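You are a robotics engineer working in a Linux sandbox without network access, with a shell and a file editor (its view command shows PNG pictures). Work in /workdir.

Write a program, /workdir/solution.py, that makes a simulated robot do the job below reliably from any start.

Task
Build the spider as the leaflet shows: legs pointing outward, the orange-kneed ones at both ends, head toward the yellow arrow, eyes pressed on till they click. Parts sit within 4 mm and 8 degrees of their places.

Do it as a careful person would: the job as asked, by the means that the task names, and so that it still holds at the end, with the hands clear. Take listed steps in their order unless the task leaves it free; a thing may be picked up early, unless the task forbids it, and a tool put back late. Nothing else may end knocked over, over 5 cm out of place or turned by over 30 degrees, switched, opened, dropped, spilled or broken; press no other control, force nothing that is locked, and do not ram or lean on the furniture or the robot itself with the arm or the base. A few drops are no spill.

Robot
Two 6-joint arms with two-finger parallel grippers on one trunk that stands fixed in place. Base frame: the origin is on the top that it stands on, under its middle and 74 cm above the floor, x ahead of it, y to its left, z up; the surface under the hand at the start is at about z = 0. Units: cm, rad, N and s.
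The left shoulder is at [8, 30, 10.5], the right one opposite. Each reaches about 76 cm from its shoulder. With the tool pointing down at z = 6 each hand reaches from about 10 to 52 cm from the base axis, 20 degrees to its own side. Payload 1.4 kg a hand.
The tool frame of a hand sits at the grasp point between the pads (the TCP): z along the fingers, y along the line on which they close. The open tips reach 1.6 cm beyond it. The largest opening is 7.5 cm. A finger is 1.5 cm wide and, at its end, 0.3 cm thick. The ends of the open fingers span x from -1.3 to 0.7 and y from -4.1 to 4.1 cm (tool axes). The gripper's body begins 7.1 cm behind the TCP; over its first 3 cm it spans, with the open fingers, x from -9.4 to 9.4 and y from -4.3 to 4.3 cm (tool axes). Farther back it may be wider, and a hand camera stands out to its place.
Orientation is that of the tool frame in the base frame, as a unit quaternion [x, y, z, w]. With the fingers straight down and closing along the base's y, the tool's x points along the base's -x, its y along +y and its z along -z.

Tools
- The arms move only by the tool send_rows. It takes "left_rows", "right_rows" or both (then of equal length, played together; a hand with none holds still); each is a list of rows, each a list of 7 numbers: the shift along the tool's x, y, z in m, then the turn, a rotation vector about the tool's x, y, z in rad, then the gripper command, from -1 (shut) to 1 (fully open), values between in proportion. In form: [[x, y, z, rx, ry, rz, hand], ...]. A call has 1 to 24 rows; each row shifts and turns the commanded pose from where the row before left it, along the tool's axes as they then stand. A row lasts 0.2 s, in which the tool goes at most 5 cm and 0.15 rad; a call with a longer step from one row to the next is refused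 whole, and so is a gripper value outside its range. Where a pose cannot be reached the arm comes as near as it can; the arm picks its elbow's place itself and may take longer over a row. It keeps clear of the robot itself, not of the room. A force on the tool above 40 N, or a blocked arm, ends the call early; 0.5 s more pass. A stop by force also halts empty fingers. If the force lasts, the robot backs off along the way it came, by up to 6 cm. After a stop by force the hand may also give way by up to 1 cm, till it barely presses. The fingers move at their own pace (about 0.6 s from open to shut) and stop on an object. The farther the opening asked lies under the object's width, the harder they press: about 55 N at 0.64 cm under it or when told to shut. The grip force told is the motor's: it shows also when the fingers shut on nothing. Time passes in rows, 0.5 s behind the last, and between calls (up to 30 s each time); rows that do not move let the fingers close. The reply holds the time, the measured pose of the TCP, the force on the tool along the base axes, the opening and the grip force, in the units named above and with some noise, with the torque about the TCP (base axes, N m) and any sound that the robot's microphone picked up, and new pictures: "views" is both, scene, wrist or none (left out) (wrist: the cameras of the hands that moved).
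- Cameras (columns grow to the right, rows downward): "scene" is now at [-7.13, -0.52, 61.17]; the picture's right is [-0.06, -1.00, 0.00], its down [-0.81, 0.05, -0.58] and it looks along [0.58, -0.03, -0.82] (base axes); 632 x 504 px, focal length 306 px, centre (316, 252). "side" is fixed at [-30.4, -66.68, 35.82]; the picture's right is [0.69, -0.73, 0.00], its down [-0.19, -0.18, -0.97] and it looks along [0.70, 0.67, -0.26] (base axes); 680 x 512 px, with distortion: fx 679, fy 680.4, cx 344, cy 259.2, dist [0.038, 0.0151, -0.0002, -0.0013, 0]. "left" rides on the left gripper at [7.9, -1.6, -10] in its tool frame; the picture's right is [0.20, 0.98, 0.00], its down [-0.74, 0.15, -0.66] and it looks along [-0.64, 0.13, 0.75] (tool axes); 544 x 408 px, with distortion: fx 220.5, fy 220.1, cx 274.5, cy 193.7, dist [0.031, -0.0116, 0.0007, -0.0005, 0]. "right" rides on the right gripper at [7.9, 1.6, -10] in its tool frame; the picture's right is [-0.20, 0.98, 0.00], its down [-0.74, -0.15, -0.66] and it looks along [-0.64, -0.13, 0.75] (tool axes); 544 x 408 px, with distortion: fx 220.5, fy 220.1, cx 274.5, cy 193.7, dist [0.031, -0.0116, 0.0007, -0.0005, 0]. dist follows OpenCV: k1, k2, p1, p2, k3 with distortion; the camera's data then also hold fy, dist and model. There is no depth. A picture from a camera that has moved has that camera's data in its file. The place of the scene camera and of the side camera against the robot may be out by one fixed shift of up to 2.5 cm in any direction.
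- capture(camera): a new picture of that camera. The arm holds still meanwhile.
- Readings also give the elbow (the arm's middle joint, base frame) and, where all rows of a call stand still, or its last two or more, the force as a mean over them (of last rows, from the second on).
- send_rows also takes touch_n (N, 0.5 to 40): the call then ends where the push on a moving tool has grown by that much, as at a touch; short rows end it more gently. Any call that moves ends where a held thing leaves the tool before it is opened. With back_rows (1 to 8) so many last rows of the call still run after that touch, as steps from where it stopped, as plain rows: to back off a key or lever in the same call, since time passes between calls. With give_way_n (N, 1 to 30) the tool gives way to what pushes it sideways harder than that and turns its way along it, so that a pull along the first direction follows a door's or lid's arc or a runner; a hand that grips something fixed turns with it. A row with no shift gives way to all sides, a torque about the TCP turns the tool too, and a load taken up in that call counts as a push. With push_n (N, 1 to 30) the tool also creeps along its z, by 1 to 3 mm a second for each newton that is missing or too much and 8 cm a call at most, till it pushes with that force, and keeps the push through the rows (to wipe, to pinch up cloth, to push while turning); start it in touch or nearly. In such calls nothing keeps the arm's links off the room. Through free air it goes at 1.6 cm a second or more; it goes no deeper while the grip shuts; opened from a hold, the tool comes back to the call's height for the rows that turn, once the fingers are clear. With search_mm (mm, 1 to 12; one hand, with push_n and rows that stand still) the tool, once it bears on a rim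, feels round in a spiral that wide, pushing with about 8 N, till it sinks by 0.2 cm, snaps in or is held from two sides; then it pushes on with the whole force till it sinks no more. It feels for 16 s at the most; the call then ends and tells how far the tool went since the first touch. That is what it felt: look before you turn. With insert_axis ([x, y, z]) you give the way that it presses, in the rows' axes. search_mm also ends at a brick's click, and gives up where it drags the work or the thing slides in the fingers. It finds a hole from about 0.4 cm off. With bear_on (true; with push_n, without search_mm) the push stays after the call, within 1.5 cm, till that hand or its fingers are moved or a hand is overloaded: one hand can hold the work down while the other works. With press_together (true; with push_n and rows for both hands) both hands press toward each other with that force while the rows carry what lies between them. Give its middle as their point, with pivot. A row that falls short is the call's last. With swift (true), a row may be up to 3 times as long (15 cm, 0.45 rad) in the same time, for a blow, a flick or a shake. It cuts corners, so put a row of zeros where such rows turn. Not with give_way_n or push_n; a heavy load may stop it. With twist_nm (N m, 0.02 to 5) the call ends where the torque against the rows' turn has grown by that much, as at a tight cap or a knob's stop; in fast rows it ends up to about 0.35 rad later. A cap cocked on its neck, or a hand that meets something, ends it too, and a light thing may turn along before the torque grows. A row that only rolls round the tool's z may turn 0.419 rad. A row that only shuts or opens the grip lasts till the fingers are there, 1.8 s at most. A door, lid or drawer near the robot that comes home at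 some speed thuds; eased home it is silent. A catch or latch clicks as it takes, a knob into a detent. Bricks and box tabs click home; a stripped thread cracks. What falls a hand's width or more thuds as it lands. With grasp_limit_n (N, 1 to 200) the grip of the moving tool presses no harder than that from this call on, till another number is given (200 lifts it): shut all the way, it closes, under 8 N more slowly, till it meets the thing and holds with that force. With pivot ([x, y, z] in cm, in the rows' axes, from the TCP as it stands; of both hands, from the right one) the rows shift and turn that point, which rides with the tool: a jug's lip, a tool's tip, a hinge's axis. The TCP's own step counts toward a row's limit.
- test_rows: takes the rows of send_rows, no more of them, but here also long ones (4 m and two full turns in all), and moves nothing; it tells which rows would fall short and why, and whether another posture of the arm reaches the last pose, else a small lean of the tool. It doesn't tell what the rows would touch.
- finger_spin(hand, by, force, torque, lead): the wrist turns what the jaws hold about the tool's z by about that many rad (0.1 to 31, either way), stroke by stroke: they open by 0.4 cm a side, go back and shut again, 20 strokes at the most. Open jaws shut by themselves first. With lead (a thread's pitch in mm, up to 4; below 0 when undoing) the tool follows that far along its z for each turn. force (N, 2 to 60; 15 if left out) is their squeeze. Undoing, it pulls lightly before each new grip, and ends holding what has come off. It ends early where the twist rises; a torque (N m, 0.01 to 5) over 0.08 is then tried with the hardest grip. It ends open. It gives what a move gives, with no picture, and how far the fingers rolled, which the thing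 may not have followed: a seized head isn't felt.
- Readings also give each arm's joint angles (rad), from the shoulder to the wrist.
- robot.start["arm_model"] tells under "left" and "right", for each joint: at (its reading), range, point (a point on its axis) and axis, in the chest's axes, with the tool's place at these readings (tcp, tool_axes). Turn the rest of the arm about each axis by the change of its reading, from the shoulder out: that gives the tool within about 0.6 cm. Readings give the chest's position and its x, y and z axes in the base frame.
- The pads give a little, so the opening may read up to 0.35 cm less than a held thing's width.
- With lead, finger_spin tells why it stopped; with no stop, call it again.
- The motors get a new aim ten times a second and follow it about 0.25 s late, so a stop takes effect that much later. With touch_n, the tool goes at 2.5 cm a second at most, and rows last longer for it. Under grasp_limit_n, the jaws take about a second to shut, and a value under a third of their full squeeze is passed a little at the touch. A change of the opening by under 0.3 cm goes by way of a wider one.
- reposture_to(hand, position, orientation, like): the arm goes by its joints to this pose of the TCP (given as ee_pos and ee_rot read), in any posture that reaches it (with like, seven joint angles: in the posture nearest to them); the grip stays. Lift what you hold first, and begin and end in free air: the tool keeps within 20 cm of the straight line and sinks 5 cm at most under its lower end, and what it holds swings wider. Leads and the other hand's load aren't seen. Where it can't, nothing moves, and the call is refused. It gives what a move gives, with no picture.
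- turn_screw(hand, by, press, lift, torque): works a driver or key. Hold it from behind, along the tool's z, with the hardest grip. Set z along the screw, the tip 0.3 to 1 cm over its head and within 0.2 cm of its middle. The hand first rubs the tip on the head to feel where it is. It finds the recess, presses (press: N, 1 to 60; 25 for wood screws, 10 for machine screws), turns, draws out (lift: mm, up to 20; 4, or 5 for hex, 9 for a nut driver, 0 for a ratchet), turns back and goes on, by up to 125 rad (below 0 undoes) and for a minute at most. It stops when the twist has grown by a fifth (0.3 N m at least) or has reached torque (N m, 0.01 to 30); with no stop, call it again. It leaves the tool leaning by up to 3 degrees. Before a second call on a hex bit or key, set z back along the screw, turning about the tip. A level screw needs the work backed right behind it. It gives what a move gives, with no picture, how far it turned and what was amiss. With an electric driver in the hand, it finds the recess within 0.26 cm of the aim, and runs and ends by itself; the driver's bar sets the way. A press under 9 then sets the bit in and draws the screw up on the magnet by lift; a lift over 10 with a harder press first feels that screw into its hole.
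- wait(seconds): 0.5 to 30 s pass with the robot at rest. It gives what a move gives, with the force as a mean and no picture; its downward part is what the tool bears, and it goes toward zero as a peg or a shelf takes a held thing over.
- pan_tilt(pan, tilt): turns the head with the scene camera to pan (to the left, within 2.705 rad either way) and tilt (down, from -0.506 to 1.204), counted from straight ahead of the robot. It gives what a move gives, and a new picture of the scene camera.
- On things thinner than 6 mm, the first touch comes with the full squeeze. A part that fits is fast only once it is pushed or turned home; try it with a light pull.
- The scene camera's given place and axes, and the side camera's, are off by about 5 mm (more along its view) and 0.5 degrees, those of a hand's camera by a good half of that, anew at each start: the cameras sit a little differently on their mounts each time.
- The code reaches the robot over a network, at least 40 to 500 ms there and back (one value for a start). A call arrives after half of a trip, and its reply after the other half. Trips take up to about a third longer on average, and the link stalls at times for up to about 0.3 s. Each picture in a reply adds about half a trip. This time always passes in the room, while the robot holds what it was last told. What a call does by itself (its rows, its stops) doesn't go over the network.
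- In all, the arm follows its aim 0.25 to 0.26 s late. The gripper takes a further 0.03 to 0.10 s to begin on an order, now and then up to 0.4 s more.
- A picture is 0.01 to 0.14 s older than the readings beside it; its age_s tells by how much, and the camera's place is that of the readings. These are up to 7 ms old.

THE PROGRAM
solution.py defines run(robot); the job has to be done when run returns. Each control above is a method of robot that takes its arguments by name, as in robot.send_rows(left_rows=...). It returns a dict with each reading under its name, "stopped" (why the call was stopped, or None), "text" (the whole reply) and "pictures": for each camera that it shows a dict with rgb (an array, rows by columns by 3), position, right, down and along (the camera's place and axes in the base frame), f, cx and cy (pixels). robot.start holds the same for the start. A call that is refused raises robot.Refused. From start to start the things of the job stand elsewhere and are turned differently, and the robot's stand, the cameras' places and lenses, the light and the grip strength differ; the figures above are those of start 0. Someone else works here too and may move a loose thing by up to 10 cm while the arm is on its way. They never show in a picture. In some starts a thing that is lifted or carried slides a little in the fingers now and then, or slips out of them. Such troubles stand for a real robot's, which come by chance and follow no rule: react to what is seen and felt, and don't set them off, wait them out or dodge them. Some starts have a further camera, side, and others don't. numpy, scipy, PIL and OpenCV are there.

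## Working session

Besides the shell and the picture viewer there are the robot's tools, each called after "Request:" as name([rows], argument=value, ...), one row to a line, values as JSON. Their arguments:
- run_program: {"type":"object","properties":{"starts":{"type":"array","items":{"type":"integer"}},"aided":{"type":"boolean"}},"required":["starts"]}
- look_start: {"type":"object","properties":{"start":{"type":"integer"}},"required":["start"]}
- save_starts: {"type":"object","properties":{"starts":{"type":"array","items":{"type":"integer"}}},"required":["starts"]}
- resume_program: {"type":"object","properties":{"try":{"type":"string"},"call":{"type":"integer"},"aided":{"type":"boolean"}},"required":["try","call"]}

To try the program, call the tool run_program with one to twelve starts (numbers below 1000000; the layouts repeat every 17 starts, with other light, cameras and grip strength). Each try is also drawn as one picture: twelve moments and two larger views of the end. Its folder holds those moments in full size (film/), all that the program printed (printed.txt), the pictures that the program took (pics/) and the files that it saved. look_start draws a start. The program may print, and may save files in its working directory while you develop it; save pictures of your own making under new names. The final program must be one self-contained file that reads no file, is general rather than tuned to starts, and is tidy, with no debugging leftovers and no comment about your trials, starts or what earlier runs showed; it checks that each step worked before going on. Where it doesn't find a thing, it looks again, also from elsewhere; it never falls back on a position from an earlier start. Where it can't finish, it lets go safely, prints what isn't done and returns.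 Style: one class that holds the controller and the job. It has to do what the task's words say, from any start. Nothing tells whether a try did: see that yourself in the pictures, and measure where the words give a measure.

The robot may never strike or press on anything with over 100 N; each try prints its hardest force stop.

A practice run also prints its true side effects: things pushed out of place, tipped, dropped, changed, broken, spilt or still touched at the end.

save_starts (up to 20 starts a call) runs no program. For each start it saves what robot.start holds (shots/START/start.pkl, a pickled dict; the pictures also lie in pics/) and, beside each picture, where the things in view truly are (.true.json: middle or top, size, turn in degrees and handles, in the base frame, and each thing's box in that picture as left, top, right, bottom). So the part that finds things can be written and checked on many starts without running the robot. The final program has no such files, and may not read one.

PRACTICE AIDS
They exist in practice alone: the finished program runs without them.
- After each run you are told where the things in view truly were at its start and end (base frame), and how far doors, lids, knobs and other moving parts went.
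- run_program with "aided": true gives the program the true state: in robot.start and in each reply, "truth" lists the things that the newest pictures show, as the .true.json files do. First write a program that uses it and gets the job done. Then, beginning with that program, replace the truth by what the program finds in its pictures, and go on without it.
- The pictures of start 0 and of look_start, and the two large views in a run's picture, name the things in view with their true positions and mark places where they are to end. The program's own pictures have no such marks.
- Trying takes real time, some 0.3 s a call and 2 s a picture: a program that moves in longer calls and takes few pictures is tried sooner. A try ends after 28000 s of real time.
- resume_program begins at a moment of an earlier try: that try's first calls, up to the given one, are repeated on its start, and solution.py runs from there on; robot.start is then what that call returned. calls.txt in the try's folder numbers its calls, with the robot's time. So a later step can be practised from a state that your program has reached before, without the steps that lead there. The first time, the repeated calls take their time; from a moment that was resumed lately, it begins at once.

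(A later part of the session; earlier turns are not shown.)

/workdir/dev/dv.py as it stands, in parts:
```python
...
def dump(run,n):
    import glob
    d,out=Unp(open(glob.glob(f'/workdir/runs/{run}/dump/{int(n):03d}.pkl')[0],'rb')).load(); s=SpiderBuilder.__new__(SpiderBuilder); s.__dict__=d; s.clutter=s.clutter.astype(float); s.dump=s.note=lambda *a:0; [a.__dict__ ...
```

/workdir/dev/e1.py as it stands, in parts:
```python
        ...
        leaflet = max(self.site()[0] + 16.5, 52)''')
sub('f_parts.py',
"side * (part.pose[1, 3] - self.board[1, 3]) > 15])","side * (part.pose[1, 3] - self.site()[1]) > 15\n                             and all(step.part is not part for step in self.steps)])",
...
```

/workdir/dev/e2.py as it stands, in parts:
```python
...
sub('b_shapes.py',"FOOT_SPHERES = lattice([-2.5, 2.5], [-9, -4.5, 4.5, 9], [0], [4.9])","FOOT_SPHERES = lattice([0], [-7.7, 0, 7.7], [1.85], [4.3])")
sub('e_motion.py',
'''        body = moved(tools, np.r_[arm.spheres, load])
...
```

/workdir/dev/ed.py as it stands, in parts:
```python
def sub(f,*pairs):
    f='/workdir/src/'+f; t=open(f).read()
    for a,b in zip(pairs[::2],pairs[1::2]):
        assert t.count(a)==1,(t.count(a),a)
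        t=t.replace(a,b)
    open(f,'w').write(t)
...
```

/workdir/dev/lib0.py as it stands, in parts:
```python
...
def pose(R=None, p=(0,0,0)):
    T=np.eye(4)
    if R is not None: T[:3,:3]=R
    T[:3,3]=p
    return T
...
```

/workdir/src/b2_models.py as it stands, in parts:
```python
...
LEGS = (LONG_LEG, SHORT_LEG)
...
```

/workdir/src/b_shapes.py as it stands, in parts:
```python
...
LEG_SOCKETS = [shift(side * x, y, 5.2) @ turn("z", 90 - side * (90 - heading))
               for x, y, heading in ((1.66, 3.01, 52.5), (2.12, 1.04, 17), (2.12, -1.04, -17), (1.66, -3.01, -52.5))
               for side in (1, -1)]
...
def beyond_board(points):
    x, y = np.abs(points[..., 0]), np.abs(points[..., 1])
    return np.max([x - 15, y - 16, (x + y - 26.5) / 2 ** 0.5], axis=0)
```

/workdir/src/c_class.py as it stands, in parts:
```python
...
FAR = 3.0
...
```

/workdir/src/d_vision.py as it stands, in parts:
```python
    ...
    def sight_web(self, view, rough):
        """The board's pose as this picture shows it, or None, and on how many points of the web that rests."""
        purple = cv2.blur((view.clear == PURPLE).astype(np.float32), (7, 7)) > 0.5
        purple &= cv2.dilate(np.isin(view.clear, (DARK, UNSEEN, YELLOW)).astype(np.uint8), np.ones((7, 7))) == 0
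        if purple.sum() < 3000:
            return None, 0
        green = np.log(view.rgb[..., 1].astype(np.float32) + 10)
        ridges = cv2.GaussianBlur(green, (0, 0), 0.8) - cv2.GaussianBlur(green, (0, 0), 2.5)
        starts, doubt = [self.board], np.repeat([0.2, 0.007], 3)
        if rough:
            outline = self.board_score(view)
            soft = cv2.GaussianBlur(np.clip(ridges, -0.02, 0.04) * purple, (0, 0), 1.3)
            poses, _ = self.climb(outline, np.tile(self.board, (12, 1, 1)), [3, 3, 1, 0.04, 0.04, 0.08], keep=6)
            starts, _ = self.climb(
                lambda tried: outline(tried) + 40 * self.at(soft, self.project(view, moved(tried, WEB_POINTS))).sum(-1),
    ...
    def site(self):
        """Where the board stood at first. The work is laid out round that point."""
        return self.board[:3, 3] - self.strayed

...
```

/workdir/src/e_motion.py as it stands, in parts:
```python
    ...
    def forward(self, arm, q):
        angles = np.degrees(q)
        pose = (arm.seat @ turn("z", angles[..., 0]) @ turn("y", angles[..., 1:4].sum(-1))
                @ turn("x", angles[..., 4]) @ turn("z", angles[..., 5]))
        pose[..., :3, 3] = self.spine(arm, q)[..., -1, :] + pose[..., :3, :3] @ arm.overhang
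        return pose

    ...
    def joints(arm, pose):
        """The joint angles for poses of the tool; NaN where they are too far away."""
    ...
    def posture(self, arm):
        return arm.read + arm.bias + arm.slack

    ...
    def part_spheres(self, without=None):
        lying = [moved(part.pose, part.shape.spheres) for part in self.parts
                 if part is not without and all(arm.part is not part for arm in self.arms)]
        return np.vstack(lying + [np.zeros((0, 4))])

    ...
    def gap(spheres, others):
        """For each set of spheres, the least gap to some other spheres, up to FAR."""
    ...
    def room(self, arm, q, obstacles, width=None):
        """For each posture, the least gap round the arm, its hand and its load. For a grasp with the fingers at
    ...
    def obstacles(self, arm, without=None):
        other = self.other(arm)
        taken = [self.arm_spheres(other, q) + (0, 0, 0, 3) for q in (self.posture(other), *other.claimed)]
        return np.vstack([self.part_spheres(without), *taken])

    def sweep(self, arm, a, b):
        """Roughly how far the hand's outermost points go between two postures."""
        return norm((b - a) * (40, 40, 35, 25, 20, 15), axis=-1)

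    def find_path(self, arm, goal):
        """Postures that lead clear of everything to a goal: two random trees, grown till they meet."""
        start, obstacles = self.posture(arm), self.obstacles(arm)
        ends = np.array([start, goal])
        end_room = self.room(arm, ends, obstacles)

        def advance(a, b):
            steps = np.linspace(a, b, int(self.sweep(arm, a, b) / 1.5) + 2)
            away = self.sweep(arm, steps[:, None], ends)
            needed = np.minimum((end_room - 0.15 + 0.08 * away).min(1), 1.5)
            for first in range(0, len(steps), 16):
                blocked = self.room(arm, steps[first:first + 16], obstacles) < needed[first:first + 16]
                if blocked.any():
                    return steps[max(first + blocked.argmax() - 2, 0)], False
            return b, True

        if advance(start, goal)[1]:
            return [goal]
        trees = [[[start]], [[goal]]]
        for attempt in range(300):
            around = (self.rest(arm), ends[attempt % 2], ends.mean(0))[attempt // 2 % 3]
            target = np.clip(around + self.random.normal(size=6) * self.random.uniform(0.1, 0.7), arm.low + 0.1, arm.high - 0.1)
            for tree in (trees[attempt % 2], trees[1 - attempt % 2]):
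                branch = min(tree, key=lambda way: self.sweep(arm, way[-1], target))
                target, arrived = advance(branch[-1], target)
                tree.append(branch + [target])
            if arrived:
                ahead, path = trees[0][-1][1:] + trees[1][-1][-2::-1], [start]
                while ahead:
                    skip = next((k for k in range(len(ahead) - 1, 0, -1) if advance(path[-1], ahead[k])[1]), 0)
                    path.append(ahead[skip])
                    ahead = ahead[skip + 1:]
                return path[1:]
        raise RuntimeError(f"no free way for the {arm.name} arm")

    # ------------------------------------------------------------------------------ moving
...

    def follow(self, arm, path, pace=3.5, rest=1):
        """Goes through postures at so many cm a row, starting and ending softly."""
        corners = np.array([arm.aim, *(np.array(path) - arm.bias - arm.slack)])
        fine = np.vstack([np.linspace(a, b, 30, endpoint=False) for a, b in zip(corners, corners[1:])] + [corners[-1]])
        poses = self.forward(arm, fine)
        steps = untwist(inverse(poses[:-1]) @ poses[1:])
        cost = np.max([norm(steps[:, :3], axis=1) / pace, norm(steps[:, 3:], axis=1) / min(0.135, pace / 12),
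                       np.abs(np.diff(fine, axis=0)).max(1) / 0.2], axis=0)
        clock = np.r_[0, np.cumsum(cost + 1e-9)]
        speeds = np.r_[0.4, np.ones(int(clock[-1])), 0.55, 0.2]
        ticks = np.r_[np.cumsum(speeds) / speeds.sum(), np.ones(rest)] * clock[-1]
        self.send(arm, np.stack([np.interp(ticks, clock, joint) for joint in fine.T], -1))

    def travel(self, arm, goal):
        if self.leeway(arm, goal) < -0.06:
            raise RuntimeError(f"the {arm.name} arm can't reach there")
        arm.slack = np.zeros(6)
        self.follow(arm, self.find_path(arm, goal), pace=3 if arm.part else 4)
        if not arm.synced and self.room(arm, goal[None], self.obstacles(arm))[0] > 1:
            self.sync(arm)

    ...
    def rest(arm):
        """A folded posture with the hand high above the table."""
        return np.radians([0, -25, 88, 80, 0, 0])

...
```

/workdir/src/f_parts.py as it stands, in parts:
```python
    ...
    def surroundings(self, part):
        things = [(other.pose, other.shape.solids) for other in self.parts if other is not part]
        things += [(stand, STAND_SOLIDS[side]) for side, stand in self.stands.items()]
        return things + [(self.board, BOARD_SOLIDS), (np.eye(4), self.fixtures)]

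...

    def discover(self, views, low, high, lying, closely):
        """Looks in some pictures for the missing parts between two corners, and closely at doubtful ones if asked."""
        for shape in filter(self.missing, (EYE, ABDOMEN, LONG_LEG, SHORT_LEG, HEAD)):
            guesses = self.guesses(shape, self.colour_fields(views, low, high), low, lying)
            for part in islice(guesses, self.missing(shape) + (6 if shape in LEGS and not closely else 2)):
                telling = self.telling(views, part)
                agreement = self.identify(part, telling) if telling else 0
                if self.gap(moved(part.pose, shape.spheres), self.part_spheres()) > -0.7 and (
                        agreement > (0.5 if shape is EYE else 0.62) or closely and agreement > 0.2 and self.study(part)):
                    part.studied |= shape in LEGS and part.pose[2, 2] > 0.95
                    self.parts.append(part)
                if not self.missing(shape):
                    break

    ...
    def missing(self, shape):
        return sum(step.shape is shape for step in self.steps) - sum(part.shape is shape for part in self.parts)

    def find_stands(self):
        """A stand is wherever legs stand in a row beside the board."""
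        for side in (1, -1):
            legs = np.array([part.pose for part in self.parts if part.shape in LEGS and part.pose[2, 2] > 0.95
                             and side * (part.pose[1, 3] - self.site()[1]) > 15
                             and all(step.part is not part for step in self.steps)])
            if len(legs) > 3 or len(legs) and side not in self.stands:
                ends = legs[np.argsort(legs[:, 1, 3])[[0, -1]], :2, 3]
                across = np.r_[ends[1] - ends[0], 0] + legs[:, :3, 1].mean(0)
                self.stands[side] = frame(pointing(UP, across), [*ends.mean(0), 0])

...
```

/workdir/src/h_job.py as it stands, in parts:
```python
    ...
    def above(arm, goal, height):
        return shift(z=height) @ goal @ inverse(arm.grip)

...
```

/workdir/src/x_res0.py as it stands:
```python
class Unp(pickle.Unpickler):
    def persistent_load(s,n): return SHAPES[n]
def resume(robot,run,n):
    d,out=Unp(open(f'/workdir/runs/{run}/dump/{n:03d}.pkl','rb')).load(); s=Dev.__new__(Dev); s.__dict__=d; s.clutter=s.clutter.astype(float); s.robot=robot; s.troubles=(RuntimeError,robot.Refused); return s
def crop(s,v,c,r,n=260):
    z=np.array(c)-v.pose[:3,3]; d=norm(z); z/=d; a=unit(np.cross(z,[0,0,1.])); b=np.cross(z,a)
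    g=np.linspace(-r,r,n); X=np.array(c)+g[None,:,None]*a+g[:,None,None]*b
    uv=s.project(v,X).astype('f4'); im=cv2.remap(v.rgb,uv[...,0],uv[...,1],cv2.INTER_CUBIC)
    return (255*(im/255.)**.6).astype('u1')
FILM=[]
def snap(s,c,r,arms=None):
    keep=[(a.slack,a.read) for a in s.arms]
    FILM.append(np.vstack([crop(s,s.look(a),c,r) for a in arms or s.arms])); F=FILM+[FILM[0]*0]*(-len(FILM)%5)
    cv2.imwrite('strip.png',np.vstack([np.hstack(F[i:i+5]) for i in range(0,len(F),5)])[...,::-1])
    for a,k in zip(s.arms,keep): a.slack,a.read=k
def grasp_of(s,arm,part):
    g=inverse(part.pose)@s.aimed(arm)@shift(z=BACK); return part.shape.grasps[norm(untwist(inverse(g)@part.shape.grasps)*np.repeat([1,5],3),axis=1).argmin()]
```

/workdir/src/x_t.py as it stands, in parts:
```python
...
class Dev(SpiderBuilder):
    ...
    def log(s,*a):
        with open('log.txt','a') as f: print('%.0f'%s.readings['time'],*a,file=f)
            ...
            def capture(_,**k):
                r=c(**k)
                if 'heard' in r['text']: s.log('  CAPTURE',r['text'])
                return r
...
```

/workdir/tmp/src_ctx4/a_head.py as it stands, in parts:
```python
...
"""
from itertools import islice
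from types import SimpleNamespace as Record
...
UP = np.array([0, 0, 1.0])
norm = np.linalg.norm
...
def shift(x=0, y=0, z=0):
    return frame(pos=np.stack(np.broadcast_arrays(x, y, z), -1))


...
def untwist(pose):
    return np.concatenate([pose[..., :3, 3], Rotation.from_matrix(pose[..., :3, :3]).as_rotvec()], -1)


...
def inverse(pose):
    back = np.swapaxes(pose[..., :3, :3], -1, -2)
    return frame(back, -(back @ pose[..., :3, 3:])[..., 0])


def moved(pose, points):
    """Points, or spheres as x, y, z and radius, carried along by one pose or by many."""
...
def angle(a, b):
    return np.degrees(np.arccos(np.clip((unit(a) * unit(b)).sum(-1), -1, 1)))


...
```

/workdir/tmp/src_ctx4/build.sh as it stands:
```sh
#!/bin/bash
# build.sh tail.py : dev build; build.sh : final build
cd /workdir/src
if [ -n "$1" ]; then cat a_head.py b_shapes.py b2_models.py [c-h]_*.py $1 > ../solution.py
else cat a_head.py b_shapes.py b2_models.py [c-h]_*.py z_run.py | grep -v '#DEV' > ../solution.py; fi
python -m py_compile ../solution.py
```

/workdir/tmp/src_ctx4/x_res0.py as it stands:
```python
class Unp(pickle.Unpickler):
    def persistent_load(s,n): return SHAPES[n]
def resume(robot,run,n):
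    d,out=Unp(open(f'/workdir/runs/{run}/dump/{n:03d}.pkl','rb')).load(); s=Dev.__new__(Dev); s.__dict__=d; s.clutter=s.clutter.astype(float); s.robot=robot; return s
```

View /workdir/tmp/a.png

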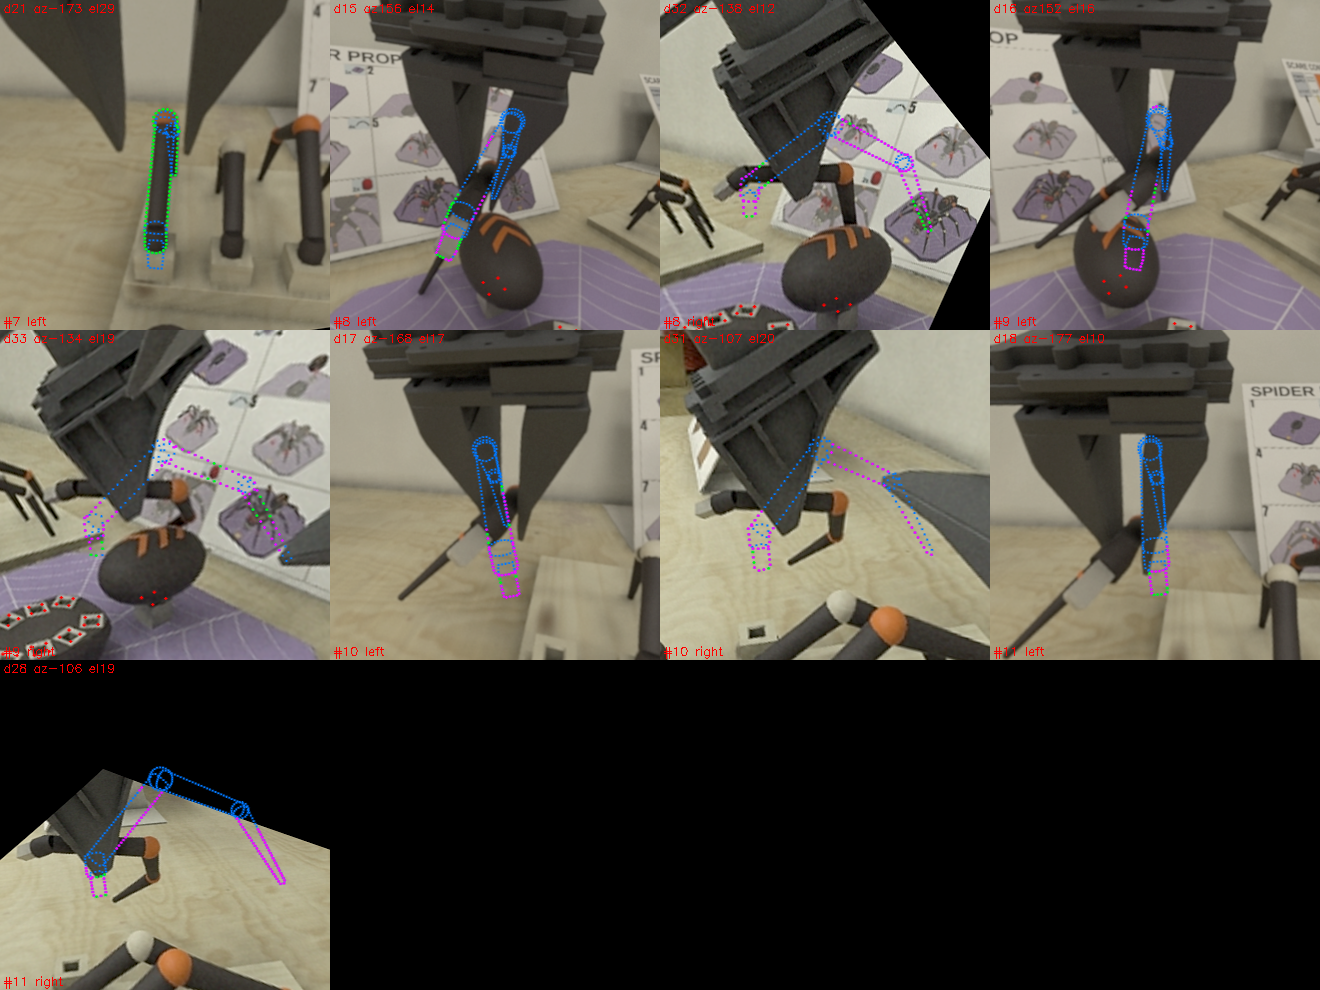

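```bash
cd /workdir/src; cat x_dev.py x_res0.py - > x_t.py <<'E'
def run(robot):
    r=robot.start; print(r['left_ee_pos'],r['left_opening'],r['left_ft_force'],r['left_grip_force'])
    r=robot.capture(camera='left')
    for t in r['truth']:
        if ('leg' in t['name'] or 'stand' in t['name']) and t['centre'][1]>15: print(t['name'],t['centre'],t['yaw'],t['tilt'])
E
./build.sh x_t.py
```

```text
(no output)
```

Request:
resume_program(try="032_start32", call=191, aided=true)

```text
start 32: the program ran to its end; ended at 413 s after 1 calls; force stops 0; side effects: spider leg7 is still touched; picture: runs/033_start32/film.png
truly, at the start (base frame, cm): web board middle [39.4, -1.4, 2.6], turned -91.0 degrees; long spider leg middle [43.0, -32.3, 6.1], turned -1.0 degrees; long spider leg middle [43.1, -28.4, 6.1], turned -3.0 degrees; short spider leg middle [41.5, -36.5, 5.5], turned -1.0 degrees; short spider leg middle [41.8, -23.9, 5.5], turned -1.0 degrees; short spider leg middle [42.9, 22.1, 5.5], turned 0.0 degrees; short spider leg middle [42.9, 30.5, 5.5], turned 0.0 degrees; long spider leg middle [44.2, 26.3, 6.1], turned 0.0 degrees; long spider leg middle [44.2, 34.7, 6.1], turned 0.0 degrees; spider abdomen middle [29.7, -33.8, 4.8], turned 7.0 degrees; spider head middle [30.9, 32.4, 3.8], turned 48.0 degrees; spider eye middle [23.7, 17.8, 1.0], turned 8.0 degrees; spider eye middle [27.7, 18.3, 0.8], turned -167.0 degrees; parts stand middle [37.7, 28.3, 2.4], turned -90.0 degrees; parts stand middle [36.5, -30.0, 2.4], turned -91.0 degrees; yellow plug middle [34.9, -46.0, 0.7], turned 176.0 degrees
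truly, at the end (base frame, cm): web board middle [33.8, -1.8, 2.6], turned -92.0 degrees; long spider leg middle [43.0, -32.3, 6.1], turned -1.0 degrees; long spider leg middle [43.1, -28.4, 6.1], turned -3.0 degrees; short spider leg middle [41.5, -36.5, 5.5], turned -1.0 degrees; short spider leg middle [41.8, -23.9, 5.5], turned -1.0 degrees; short spider leg middle [42.9, 22.1, 5.5], turned 0.0 degrees; short spider leg middle [42.9, 30.5, 5.5], turned 0.0 degrees; long spider leg middle [44.2, 26.3, 6.1], turned 0.0 degrees; long spider leg middle [44.0, 34.6, 8.8], turned 0.0 degrees; spider abdomen middle [44.0, -2.1, 5.4], turned -90.0 degrees; spider head middle [30.9, 32.4, 3.8], turned 48.0 degrees; spider eye middle [23.7, 17.8, 1.0], turned 8.0 degrees; spider eye middle [27.7, 18.3, 0.8], turned -167.0 degrees; parts stand middle [37.7, 28.3, 2.4], turned -90.0 degrees; parts stand middle [36.5, -30.0, 2.4], turned -91.0 degrees; yellow plug middle [34.9, -46.0, 0.7], turned 176.0 degrees
[39.38, 34.8, 11.74] 1.15 [-2.3, -0.5, -4.0] 54.4
short spider leg [42.9, 22.1, 5.5] 0.0 0
short spider leg [42.9, 30.5, 5.5] 0.0 0
long spider leg [44.2, 26.3, 6.1] 0.0 0
long spider leg [44.0, 34.6, 8.8] 0.0 1
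parts stand [37.7, 28.3, 2.4] -90.0 0
```

```bash
cd /workdir; ls runs/032_start32 runs/032_start32/film; cat dev/fake.py | head -40; cd dev; cat > z5.py <<'E'
from dv import *
s,(V,p,doubt,pose,best)=dump('032_start32',7); p.pose=pose; arm=s.arms[0]
s8,_=dump('032_start32',8); grip=s8.arms[0].grip
arm.part,arm.grip=p,grip; s.readings['left_opening']=1.15
arm.read=s.joints(arm,shift(-.2,-.1,2.7)@p.pose@inverse(grip))-arm.bias; arm.slack*=0
goal=s.joints(arm,s.above(arm,s.board@LEG_SOCKETS[0],3.2))
if not np.isfinite(goal).all() or norm(goal-s8.posture(s8.arms[0]))>.2: goal=s.joints(arm,s.above(arm,s.board@LEG_SOCKETS[1],3.2))
print(np.degrees(goal),np.degrees(s8.posture(s8.arms[0])))
ob=s.obstacles(arm)
for k in range(3):
    path=[s.posture(arm)]+s.find_path(arm,goal); print('path')
    for a,b in zip(path,path[1:]):
        Q=np.linspace(a,b,12); print(np.degrees(b).round(),s.forward(arm,b)[:3,3].round(1),s.room(arm,Q,ob).round(1))
for q in s.parts: print(q.shape.name,q.pose[:3,3],np.degrees(untwist(q.pose)[3:]))
E
python z5.py
```

```text
runs/032_start32:
calls.txt
dump
film
film.png
log.txt
pics
printed.txt
solution.py

runs/032_start32/film:
00_0s.png
01_45s.png
02_89s.png
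03_122s.png
04_204s.png
05_281s.png
06_351s.png
07_423s.png
08_508s.png
09_557s.png
10_622s.png
11_663s.png
# kinematic stand-in for the robot: no physics, pictures are the start's own
from dv import *
class Fake:
    class Refused(Exception): pass
    def __init__(f,n):
        f.start=pickle.load(open(f'/workdir/shots/{n}/start.pkl','rb')); f.r=dict(f.start,stopped=None,text='',time=0); f.calls=0
        f.T={h:frame(Rotation.from_quat(f.r[h+'_ee_rot']).as_matrix(),f.r[h+'_ee_pos']) for h in('left','right')}
        f.M={h:inverse(f.T[h])@SpiderBuilder.camera_pose(f.start['pictures'][h]) for h in f.T}
    def read(f):
        f.calls+=1
        for h,T in f.T.items(): f.r[h+'_ee_pos']=T[:3,3]; f.r[h+'_ee_rot']=Rotation.from_matrix(T[:3,:3]).as_quat()
        return dict(f.r)
    def send_rows(f,**k):
        for h in f.T:
            for row in k.get(h+'_rows',[]):
                assert norm(row[:3])<.05 and norm(row[3:6])<.15,row
                f.T[h]=f.T[h]@twist(np.array(row[:6])*np.repeat([100,1],3)); f.r[h+'_opening']=(row[6]+1)*3.75; f.r['time']+=.2
        return f.read()
    def reposture_to(f,hand,position,orientation,like): f.T[hand]=frame(Rotation.from_quat(orientation).as_matrix(),position); return f.read()
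    def pan_tilt(f,**k): return f.read()
    def wait(f,**k): return f.read()
    def test_rows(f,**k): return dict(text='every row is in reach')
    def capture(f,camera):
        p=dict(f.start['pictures'][camera])
        if camera in f.T: C=f.T[camera]@f.M[camera]; p.update(right=C[:3,0],down=C[:3,1],along=C[:3,2],position=C[:3,3])
        return dict(pictures={camera:p})
if __name__=='__main__':
    import os; os.chdir('/tmp')
    SpiderBuilder.sight_web=lambda s,v,rough:(s.board,200)
    run(Fake(0))
[-49.18  25.83  63.39  61.42  -4.47  -9.28] [-46.45  23.92  63.1   64.64 -14.61  -7.93]
path
[-11. -18.  75.  93.   8.  -4.] [28.3 23.5 26.9] [1.3 2.2 2.6 3.  3.  3.  3.  3.  3.  3.  3.  3. ]
[-49.  26.  63.  61.  -4.  -9.] [37.1 -4.7 11.6] [3.  3.  3.  3.  3.  3.  3.  3.  3.  2.9 2.3 1.7]
path
[  1. -41.  97.  84.   1. -11.] [23.8 29.1 23.6] [1.3 2.9 3.  3.  3.  3.  3.  3.  3.  3.  3.  3. ]
[-49.  26.  63.  61.  -4.  -9.] [37.1 -4.7 11.6] [3.  3.  3.  3.  3.  3.  3.  3.  3.  3.  2.8 1.7]
path
[  8. -31.  63.  66.  39.   4.] [28.3 23.  47.5] [1.3 2.6 3.  3.  3.  3.  3.  3.  3.  3.  3.  1.5]
[-49.  26.  63.  61.  -4.  -9.] [37.1 -4.7 11.6] [1.5 3.  3.  3.  3.  3.  3.  3.  3.  3.  2.7 1.7]
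eye [22.3  18.01 -0.04] [  0.     0.   -27.03]
eye [26.23 19.54  1.04] [ 76.53  82.36 -58.9 ]
abdomen [42.43 -1.97  3.47] [ -0.8    0.74 -90.07]
long leg [36.33 26.58  4.87] [0.   0.   0.55]
long leg [ 35.46 -32.33   4.83] [ 0.    0.   -0.48]
long leg [ 35.51 -28.15   4.92] [ 5.27  0.5  -2.41]
long leg [36.25 35.03  4.95] [0.22 0.08 0.63]
short leg [ 35.62 -23.82   4.82] [ 0.    0.   -1.16]
short leg [ 35.4  -36.48   4.9 ] [ 0.    0.   -1.35]
short leg [36.38 22.34  4.82] [0.   0.   0.59]
short leg [36.26 30.74  4.95] [0.  0.  0.9]
head [28.92 33.3   3.  ] [ 0.    0.   49.11]
```

Request:
resume_program(try="032_start32", call=192, aided=true)

```text
start 32: the program ran to its end; ended at 418 s after 1 calls; force stops 0; side effects: spider leg7 is still touched; picture: runs/034_start32/film.png
truly, at the start (base frame, cm): web board middle [39.4, -1.4, 2.6], turned -91.0 degrees; long spider leg middle [43.0, -32.3, 6.1], turned -1.0 degrees; long spider leg middle [43.1, -28.4, 6.1], turned -3.0 degrees; short spider leg middle [41.5, -36.5, 5.5], turned -1.0 degrees; short spider leg middle [41.8, -23.9, 5.5], turned -1.0 degrees; short spider leg middle [42.9, 22.1, 5.5], turned 0.0 degrees; short spider leg middle [42.9, 30.5, 5.5], turned 0.0 degrees; long spider leg middle [44.2, 26.3, 6.1], turned 0.0 degrees; long spider leg middle [44.2, 34.7, 6.1], turned 0.0 degrees; spider abdomen middle [29.7, -33.8, 4.8], turned 7.0 degrees; spider head middle [30.9, 32.4, 3.8], turned 48.0 degrees; spider eye middle [23.7, 17.8, 1.0], turned 8.0 degrees; spider eye middle [27.7, 18.3, 0.8], turned -167.0 degrees; parts stand middle [37.7, 28.3, 2.4], turned -90.0 degrees; parts stand middle [36.5, -30.0, 2.4], turned -91.0 degrees; yellow plug middle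 [34.9, -46.0, 0.7], turned 176.0 degrees
truly, at the end (base frame, cm): web board middle [33.8, -1.8, 2.6], turned -92.0 degrees; long spider leg middle [43.0, -32.3, 6.1], turned -1.0 degrees; long spider leg middle [43.1, -28.4, 6.1], turned -3.0 degrees; short spider leg middle [41.5, -36.5, 5.5], turned -1.0 degrees; short spider leg middle [41.8, -23.9, 5.5], turned -1.0 degrees; short spider leg middle [41.5, 18.7, 5.5], turned -4.0 degrees; short spider leg middle [42.0, 26.1, 5.5], turned -15.0 degrees; long spider leg middle [43.2, 22.8, 6.1], turned -4.0 degrees; long spider leg middle [43.4, 0.9, 9.3], turned -6.0 degrees; spider abdomen middle [44.0, -2.3, 5.5], turned -92.0 degrees; spider head middle [30.4, 30.0, 3.8], turned 43.0 degrees; spider eye middle [23.5, 17.1, 1.0], turned 16.0 degrees; spider eye middle [27.1, 16.5, 0.8], turned -169.0 degrees; parts stand middle [36.5, -30.0, 2.4], turned -91.0 degrees; leaflet middle [67.5, 0.0, 13.3], turned -90.0 degrees; yellow plug middle [34.9, -46.0, 0.7], turned 176.0 degrees
[40.3, -1.73, 14.24] 1.22 [1.3, 7.6, 1.7] 54.4
short spider leg [41.5, 18.7, 5.5] -4.0 0
short spider leg [42.0, 26.1, 5.5] -15.0 0
long spider leg [43.2, 22.8, 6.1] -4.0 0
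```

```bash
cd /workdir/dev; cat > z6.py <<'E'
import glob,re,numpy as np
np.set_printoptions(precision=2,suppress=True)
rows=[]
for f in sorted(glob.glob('/workdir/runs/02[2-8]*/log.txt')):
    g=False
    for l in open(f):
        if ' grip ' in l: g=True
        m=re.search(r'#(\d+) locate (\w+).* ([\d.]+) \[[^\]]*\] \[([^\]]*)\]',l)
        if m and g:
            g=False; d=np.array(m[4].split(),float); rows.append((np.linalg.norm(d[3:]),np.linalg.norm(d[:3]),f.split('/')[3],m[1],m[2],m[3],d))
print(len(rows))
for r in sorted(rows,key=lambda r:-r[0]-10*r[1])[:16]: print(*r[2:])
E
python z6.py
```

```text
469
025_start33 71 eye 0.71 [  0.1   -0.41   0.19  -2.95  -2.26 -10.1 ]
025_start60 32 long 0.76 [-0.47  0.13  0.2  -1.95  6.46 -5.19]
023_start27 10 long 0.85 [0.27 0.04 0.62 0.05 5.67 0.09]
025_start60 61 eye 0.62 [-0.31 -0.07 -0.42  0.05  5.63 -2.93]
022_start49 44 eye 0.64 [ 0.15 -0.28  0.38 -5.89 -0.66 -0.16]
025_start24 78 eye 0.69 [ 0.2  -0.16 -0.07  4.87 -2.74 -5.97]
023_start27 25 short 0.85 [-0.4   0.16  0.32  1.11  4.22 -1.61]
022_start41 22 short 0.76 [ 0.02  0.08  0.1  -6.12 -1.5  -5.91]
022_start43 13 short 0.78 [-0.01  0.12 -0.05  6.13 -2.35  5.11]
025_start24 87 eye 0.69 [-0.03  0.02 -0.02  0.59  3.39  7.68]
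028_start32 31 long 0.80 [ 0.23 -0.01 -0.29 -1.92 -3.92 -1.35]
022_start43 10 long 0.84 [-0.03  0.    0.55  0.27  2.72  0.26]
023_start21 25 short 0.71 [ 0.22 -0.01 -0.04 -4.35 -2.8  -2.88]
023_start21 44 eye 0.78 [ 0.02  0.19 -0.63 -1.39 -0.28 -0.49]
024_start37 36 head 0.76 [ 0.14 -0.01 -0.05  0.05  6.48 -0.17]
025_start33 65 eye 0.70 [ 0.17 -0.34  0.23 -0.99 -3.26 -0.01]
```

```bash
cd /workdir/dev; python - <<'E'
from ed import *
sub('e_motion.py','''    def find_path(self, arm, goal):
        """Postures that lead clear of everything to a goal: two random trees, grown till they meet."""
''','''    def find_path(self, arm, goal, berth, widening):
        """Postures that lead to a goal, or None: two random trees, grown till they meet. The gap to everything
        has to widen from both ends on, up to some berth."""
''',"0.08 * away).min(1), 1.5)","widening * away).min(1), berth)",
"for attempt in range(300):","for attempt in range(200):",
'''        raise RuntimeError(f"no free way for the {arm.name} arm")
''','''        return None
''',
'''        self.follow(arm, self.find_path(arm, goal), pace=3 if arm.part else 4)
''','''        paths = (self.find_path(arm, goal, *margins) for margins in ((2.9, 0.22), (2.2, 0.12), (1.5, 0.06)))
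        path = next(filter(None, paths), None)
        if path is None:
            raise RuntimeError(f"there is no free way for the {arm.name} arm")
        self.follow(arm, path, pace=3 if arm.part else 4, wary=True)
''',
'''    def follow(self, arm, path, pace=3.5, rest=1):
        """Goes through postures at so many cm a row, starting and ending softly."""
''','''    def follow(self, arm, path, pace=3.5, rest=1, wary=False):
        """Goes through postures at so many cm a row; more slowly at the ends and, if wary, where there is little room."""
''',
'''        cost = np.max([norm(steps[:, :3], axis=1) / pace, norm(steps[:, 3:], axis=1) / min(0.135, pace / 12),
                       np.abs(np.diff(fine, axis=0)).max(1) / 0.2], axis=0)
''','''        cost = np.max([norm(steps[:, :3], axis=1) / pace, norm(steps[:, 3:], axis=1) / min(0.135, pace / 12),
                       np.abs(np.diff(fine, axis=0)).max(1) / 0.2], axis=0)
        if wary:
            cost *= np.interp(self.room(arm, fine[1:] + arm.bias, self.obstacles(arm)), [1.5, FAR], [3, 1])
''')
E
../src/build.sh x_dev.py; cat > z7.py <<'E'
from dv import *
import glob,re
run='028_start50'; res=[]
for f in sorted(glob.glob(f'/workdir/runs/{run}/dump/*.pkl')):
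    s,o=dump(run,f[-7:-4])
    if len(o)!=5: continue
    for arm in s.arms:
        if s.sweep(arm,s.posture(arm),s.rest(arm))<5: continue
        t=time.time()
        for k,m in enumerate(((2.9,.22),(2.2,.12),(1.5,.06))):
            p=s.find_path(arm,s.rest(arm),*m)
            if p: break
        P=np.array([s.posture(arm)]+p); res.append('%d:%d/%.1f/%.1fs'%(k,len(p),s.sweep(arm,P[1:],P[:-1]).sum()/s.sweep(arm,P[0],P[-1]),time.time()-t))
print(*res)
E
python z7.py; sed -i 's/s.find_path(arm,goal)/s.find_path(arm,goal,2.9,.22)/; /^for q in/d' z5.py; python z5.py
```

```text
0:1/1.0/0.0s 0:1/1.0/0.0s 0:2/1.3/0.3s 0:2/1.1/0.1s 0:1/1.0/0.0s 0:1/1.0/0.0s 0:1/1.0/0.0s 0:1/1.0/0.0s 0:1/1.0/0.0s 0:2/1.2/0.0s 0:1/1.0/0.0s 0:1/1.0/0.0s 0:1/1.0/0.0s 0:1/1.0/0.0s 0:1/1.0/0.0s 0:2/1.1/0.1s 0:1/1.0/0.0s 0:2/1.7/0.0s 0:1/1.0/0.0s 0:2/2.0/0.0s 0:1/1.0/0.0s 0:1/1.0/0.0s 0:1/1.0/0.0s 0:1/1.0/0.0s 0:2/1.2/0.1s 0:2/1.6/0.2s 0:1/1.0/0.0s 0:1/1.0/0.0s 0:1/1.0/0.0s 0:2/1.4/0.1s 0:2/1.3/0.1s 0:1/1.0/0.0s 0:1/1.0/0.0s 0:1/1.0/0.0s 0:4/1.1/0.1s 0:2/1.4/0.0s 0:2/1.2/0.4s 0:2/1.3/0.0s 0:1/1.0/0.0s 0:2/1.5/0.1s 0:1/1.0/0.0s 0:2/1.4/0.0s 0:1/1.0/0.0s 0:1/1.0/0.0s 0:1/1.0/0.0s 0:2/1.8/0.1s 0:1/1.0/0.0s 0:2/1.8/0.0s 0:1/1.0/0.0s 0:1/1.0/0.0s 0:1/1.0/0.0s 0:2/1.3/0.2s 0:2/1.2/0.1s 0:2/1.4/0.0s 0:1/1.0/0.0s 0:1/1.0/0.0s 0:1/1.0/0.0s 0:1/1.0/0.0s 0:1/1.0/0.0s 0:1/1.0/0.0s 0:2/1.7/0.1s 0:1/1.0/0.0s 0:1/1.0/0.0s 0:1/1.0/0.0s 0:3/1.2/0.1s 0:1/1.0/0.0s 0:2/1.3/0.0s 0:1/1.0/0.0s 0:2/1.3/0.0s 0:1/1.0/0.0s 0:2/1.5/0.0s
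[-49.18  25.83  63.39  61.42  -4.47  -9.28] [-46.45  23.92  63.1   64.64 -14.61  -7.93]
path
[-11. -18.  75.  93.   8.  -4.] [28.3 23.5 26.9] [1.3 2.2 2.6 3.  3.  3.  3.  3.  3.  3.  3.  3. ]
[-28. -20.  49.  46.   6. -15.] [30.1 13.8 59.4] [3. 3. 3. 3. 3. 3. 3. 3. 3. 3. 3. 3.]
[-49.  26.  63.  61.  -4.  -9.] [37.1 -4.7 11.6] [3.  3.  3.  3.  3.  3.  3.  3.  3.  3.  3.  1.7]
path
[ -1. -33.  77.  72.  15.  -7.] [29.7 24.9 37. ] [1.3 2.6 3.  3.  3.  3.  3.  3.  3.  3.  3.  3. ]
[-54.  24.  61.  56. -10.  -4.] [37.2 -8.2 15.6] [3. 3. 3. 3. 3. 3. 3. 3. 3. 3. 3. 3.]
[-49.  26.  63.  61.  -4.  -9.] [37.1 -4.7 11.6] [3.  3.  3.  3.  3.  3.  2.8 2.5 2.3 2.1 2.  1.7]
path
[-22. -31.  71.  58. -19.  -4.] [32.5 25.  45.3] [1.3 2.6 2.9 3.  3.  3.  3.  3.  3.  3.  3.  3. ]
[-61.  25.  45.  76.  13. -33.] [ 23.5 -13.3  22.1] [3. 3. 3. 3. 3. 3. 3. 3. 3. 3. 3. 3.]
[-49.  26.  63.  61.  -4.  -9.] [37.1 -4.7 11.6] [3.  3.  3.  3.  3.  3.  3.  3.  3.  3.  2.6 1.7]
```

```bash
cd /workdir/dev; python - <<'E'
from ed import *
sub('a_head.py','import islice','import chain, islice')
sub('f_parts.py','''    def discover(self, views''','''    def neighbours(self, shape):
        """Yields legs that would stand in a row with those found so far."""
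        for leg in self.parts:
            for pose in leg.pose @ shift(y=[-4.2, 4.2]):
                if shape in LEGS and self.in_stand(leg) and self.gap(moved(pose, shape.spheres), self.part_spheres()) > 1:
                    yield Record(shape=shape, pose=pose, studied=False)

    def in_stand(self, part):
        return part.shape in LEGS and part.pose[2, 2] > 0.95 and beyond_board((inverse(self.board) @ part.pose)[:3, 3]) > 0

    def discover(self, views''',
'''            for part in islice(guesses, self.missing(shape) + (6 if shape in LEGS and not closely else 2)):
''','''            count = self.missing(shape) + (6 if shape in LEGS and not closely else 2)
            for part in chain(islice(guesses, count), self.neighbours(shape)):
''',
'''if part.shape in LEGS and part.pose[2, 2] > 0.95
                             and side * (part.pose[1, 3] - self.site()[1]) > 15
                             and all(step.part is not part for step in self.steps)])''','''
                             if self.in_stand(part) and side * (part.pose[1, 3] - self.site()[1]) > 0])''','self.parts \n','self.parts\n')
E
../src/build.sh x_dev.py; cat > z8.py <<'E'
from dv import *
s,(V,lo,hi)=dump(sys.argv[1],1); I=s.identify
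def idf(p,v):
    a=I(p,v); print(p.shape.name,len(v),'%.2f'%a,moved(p.pose,p.shape.centre)[0].round(1),'tilt %.0f'%angle(p.pose[:3,2],UP)); return a
s.identify=idf; s.discover(V,lo,hi,True,False); print(len(s.parts))
E
python z8.py 031_start37
```

```text
eye 3 0.80 [25.1 22.1  2.1] tilt 0
eye 5 0.78 [28.4 16.2  0.8] tilt 100
abdomen 6 0.89 [ 30.5 -31.9   5.9] tilt 0
long leg 6 0.85 [38.2 34.8  7.5] tilt 0
long leg 6 0.76 [ 42.6 -31.5   7.4] tilt 0
long leg 6 0.81 [ 43.1 -27.3   7.4] tilt 0
long leg 6 0.81 [38.6 26.4  7.4] tilt 0
short leg 6 0.76 [37.8 22.1  7.3] tilt 0
short leg 6 0.72 [ 42.5 -23.    7.3] tilt 0
short leg 6 0.79 [ 41.2 -35.6   7.4] tilt 0
short leg 6 0.22 [ 45.2 -46.5   1.4] tilt 129
short leg 6 0.09 [14.6 35.1  2.1] tilt 87
short leg 6 0.16 [ 52.  -42.9   1.3] tilt 107
short leg 6 0.27 [34.8 30.4  7.7] tilt 41
short leg 6 0.20 [13.3 27.4  6.4] tilt 54
short leg 6 0.12 [31.3 29.7  5.5] tilt 0
short leg 6 0.32 [42.8 28.9  5.2] tilt 37
short leg 6 0.73 [37.4 30.5  7.4] tilt 0
head 6 0.38 [13.1 32.5  2.3] tilt 84
head 6 0.21 [ 47.  -43.9   1.3] tilt 34
head 6 0.23 [ 56.2 -44.4  -0.2] tilt 79
11
```

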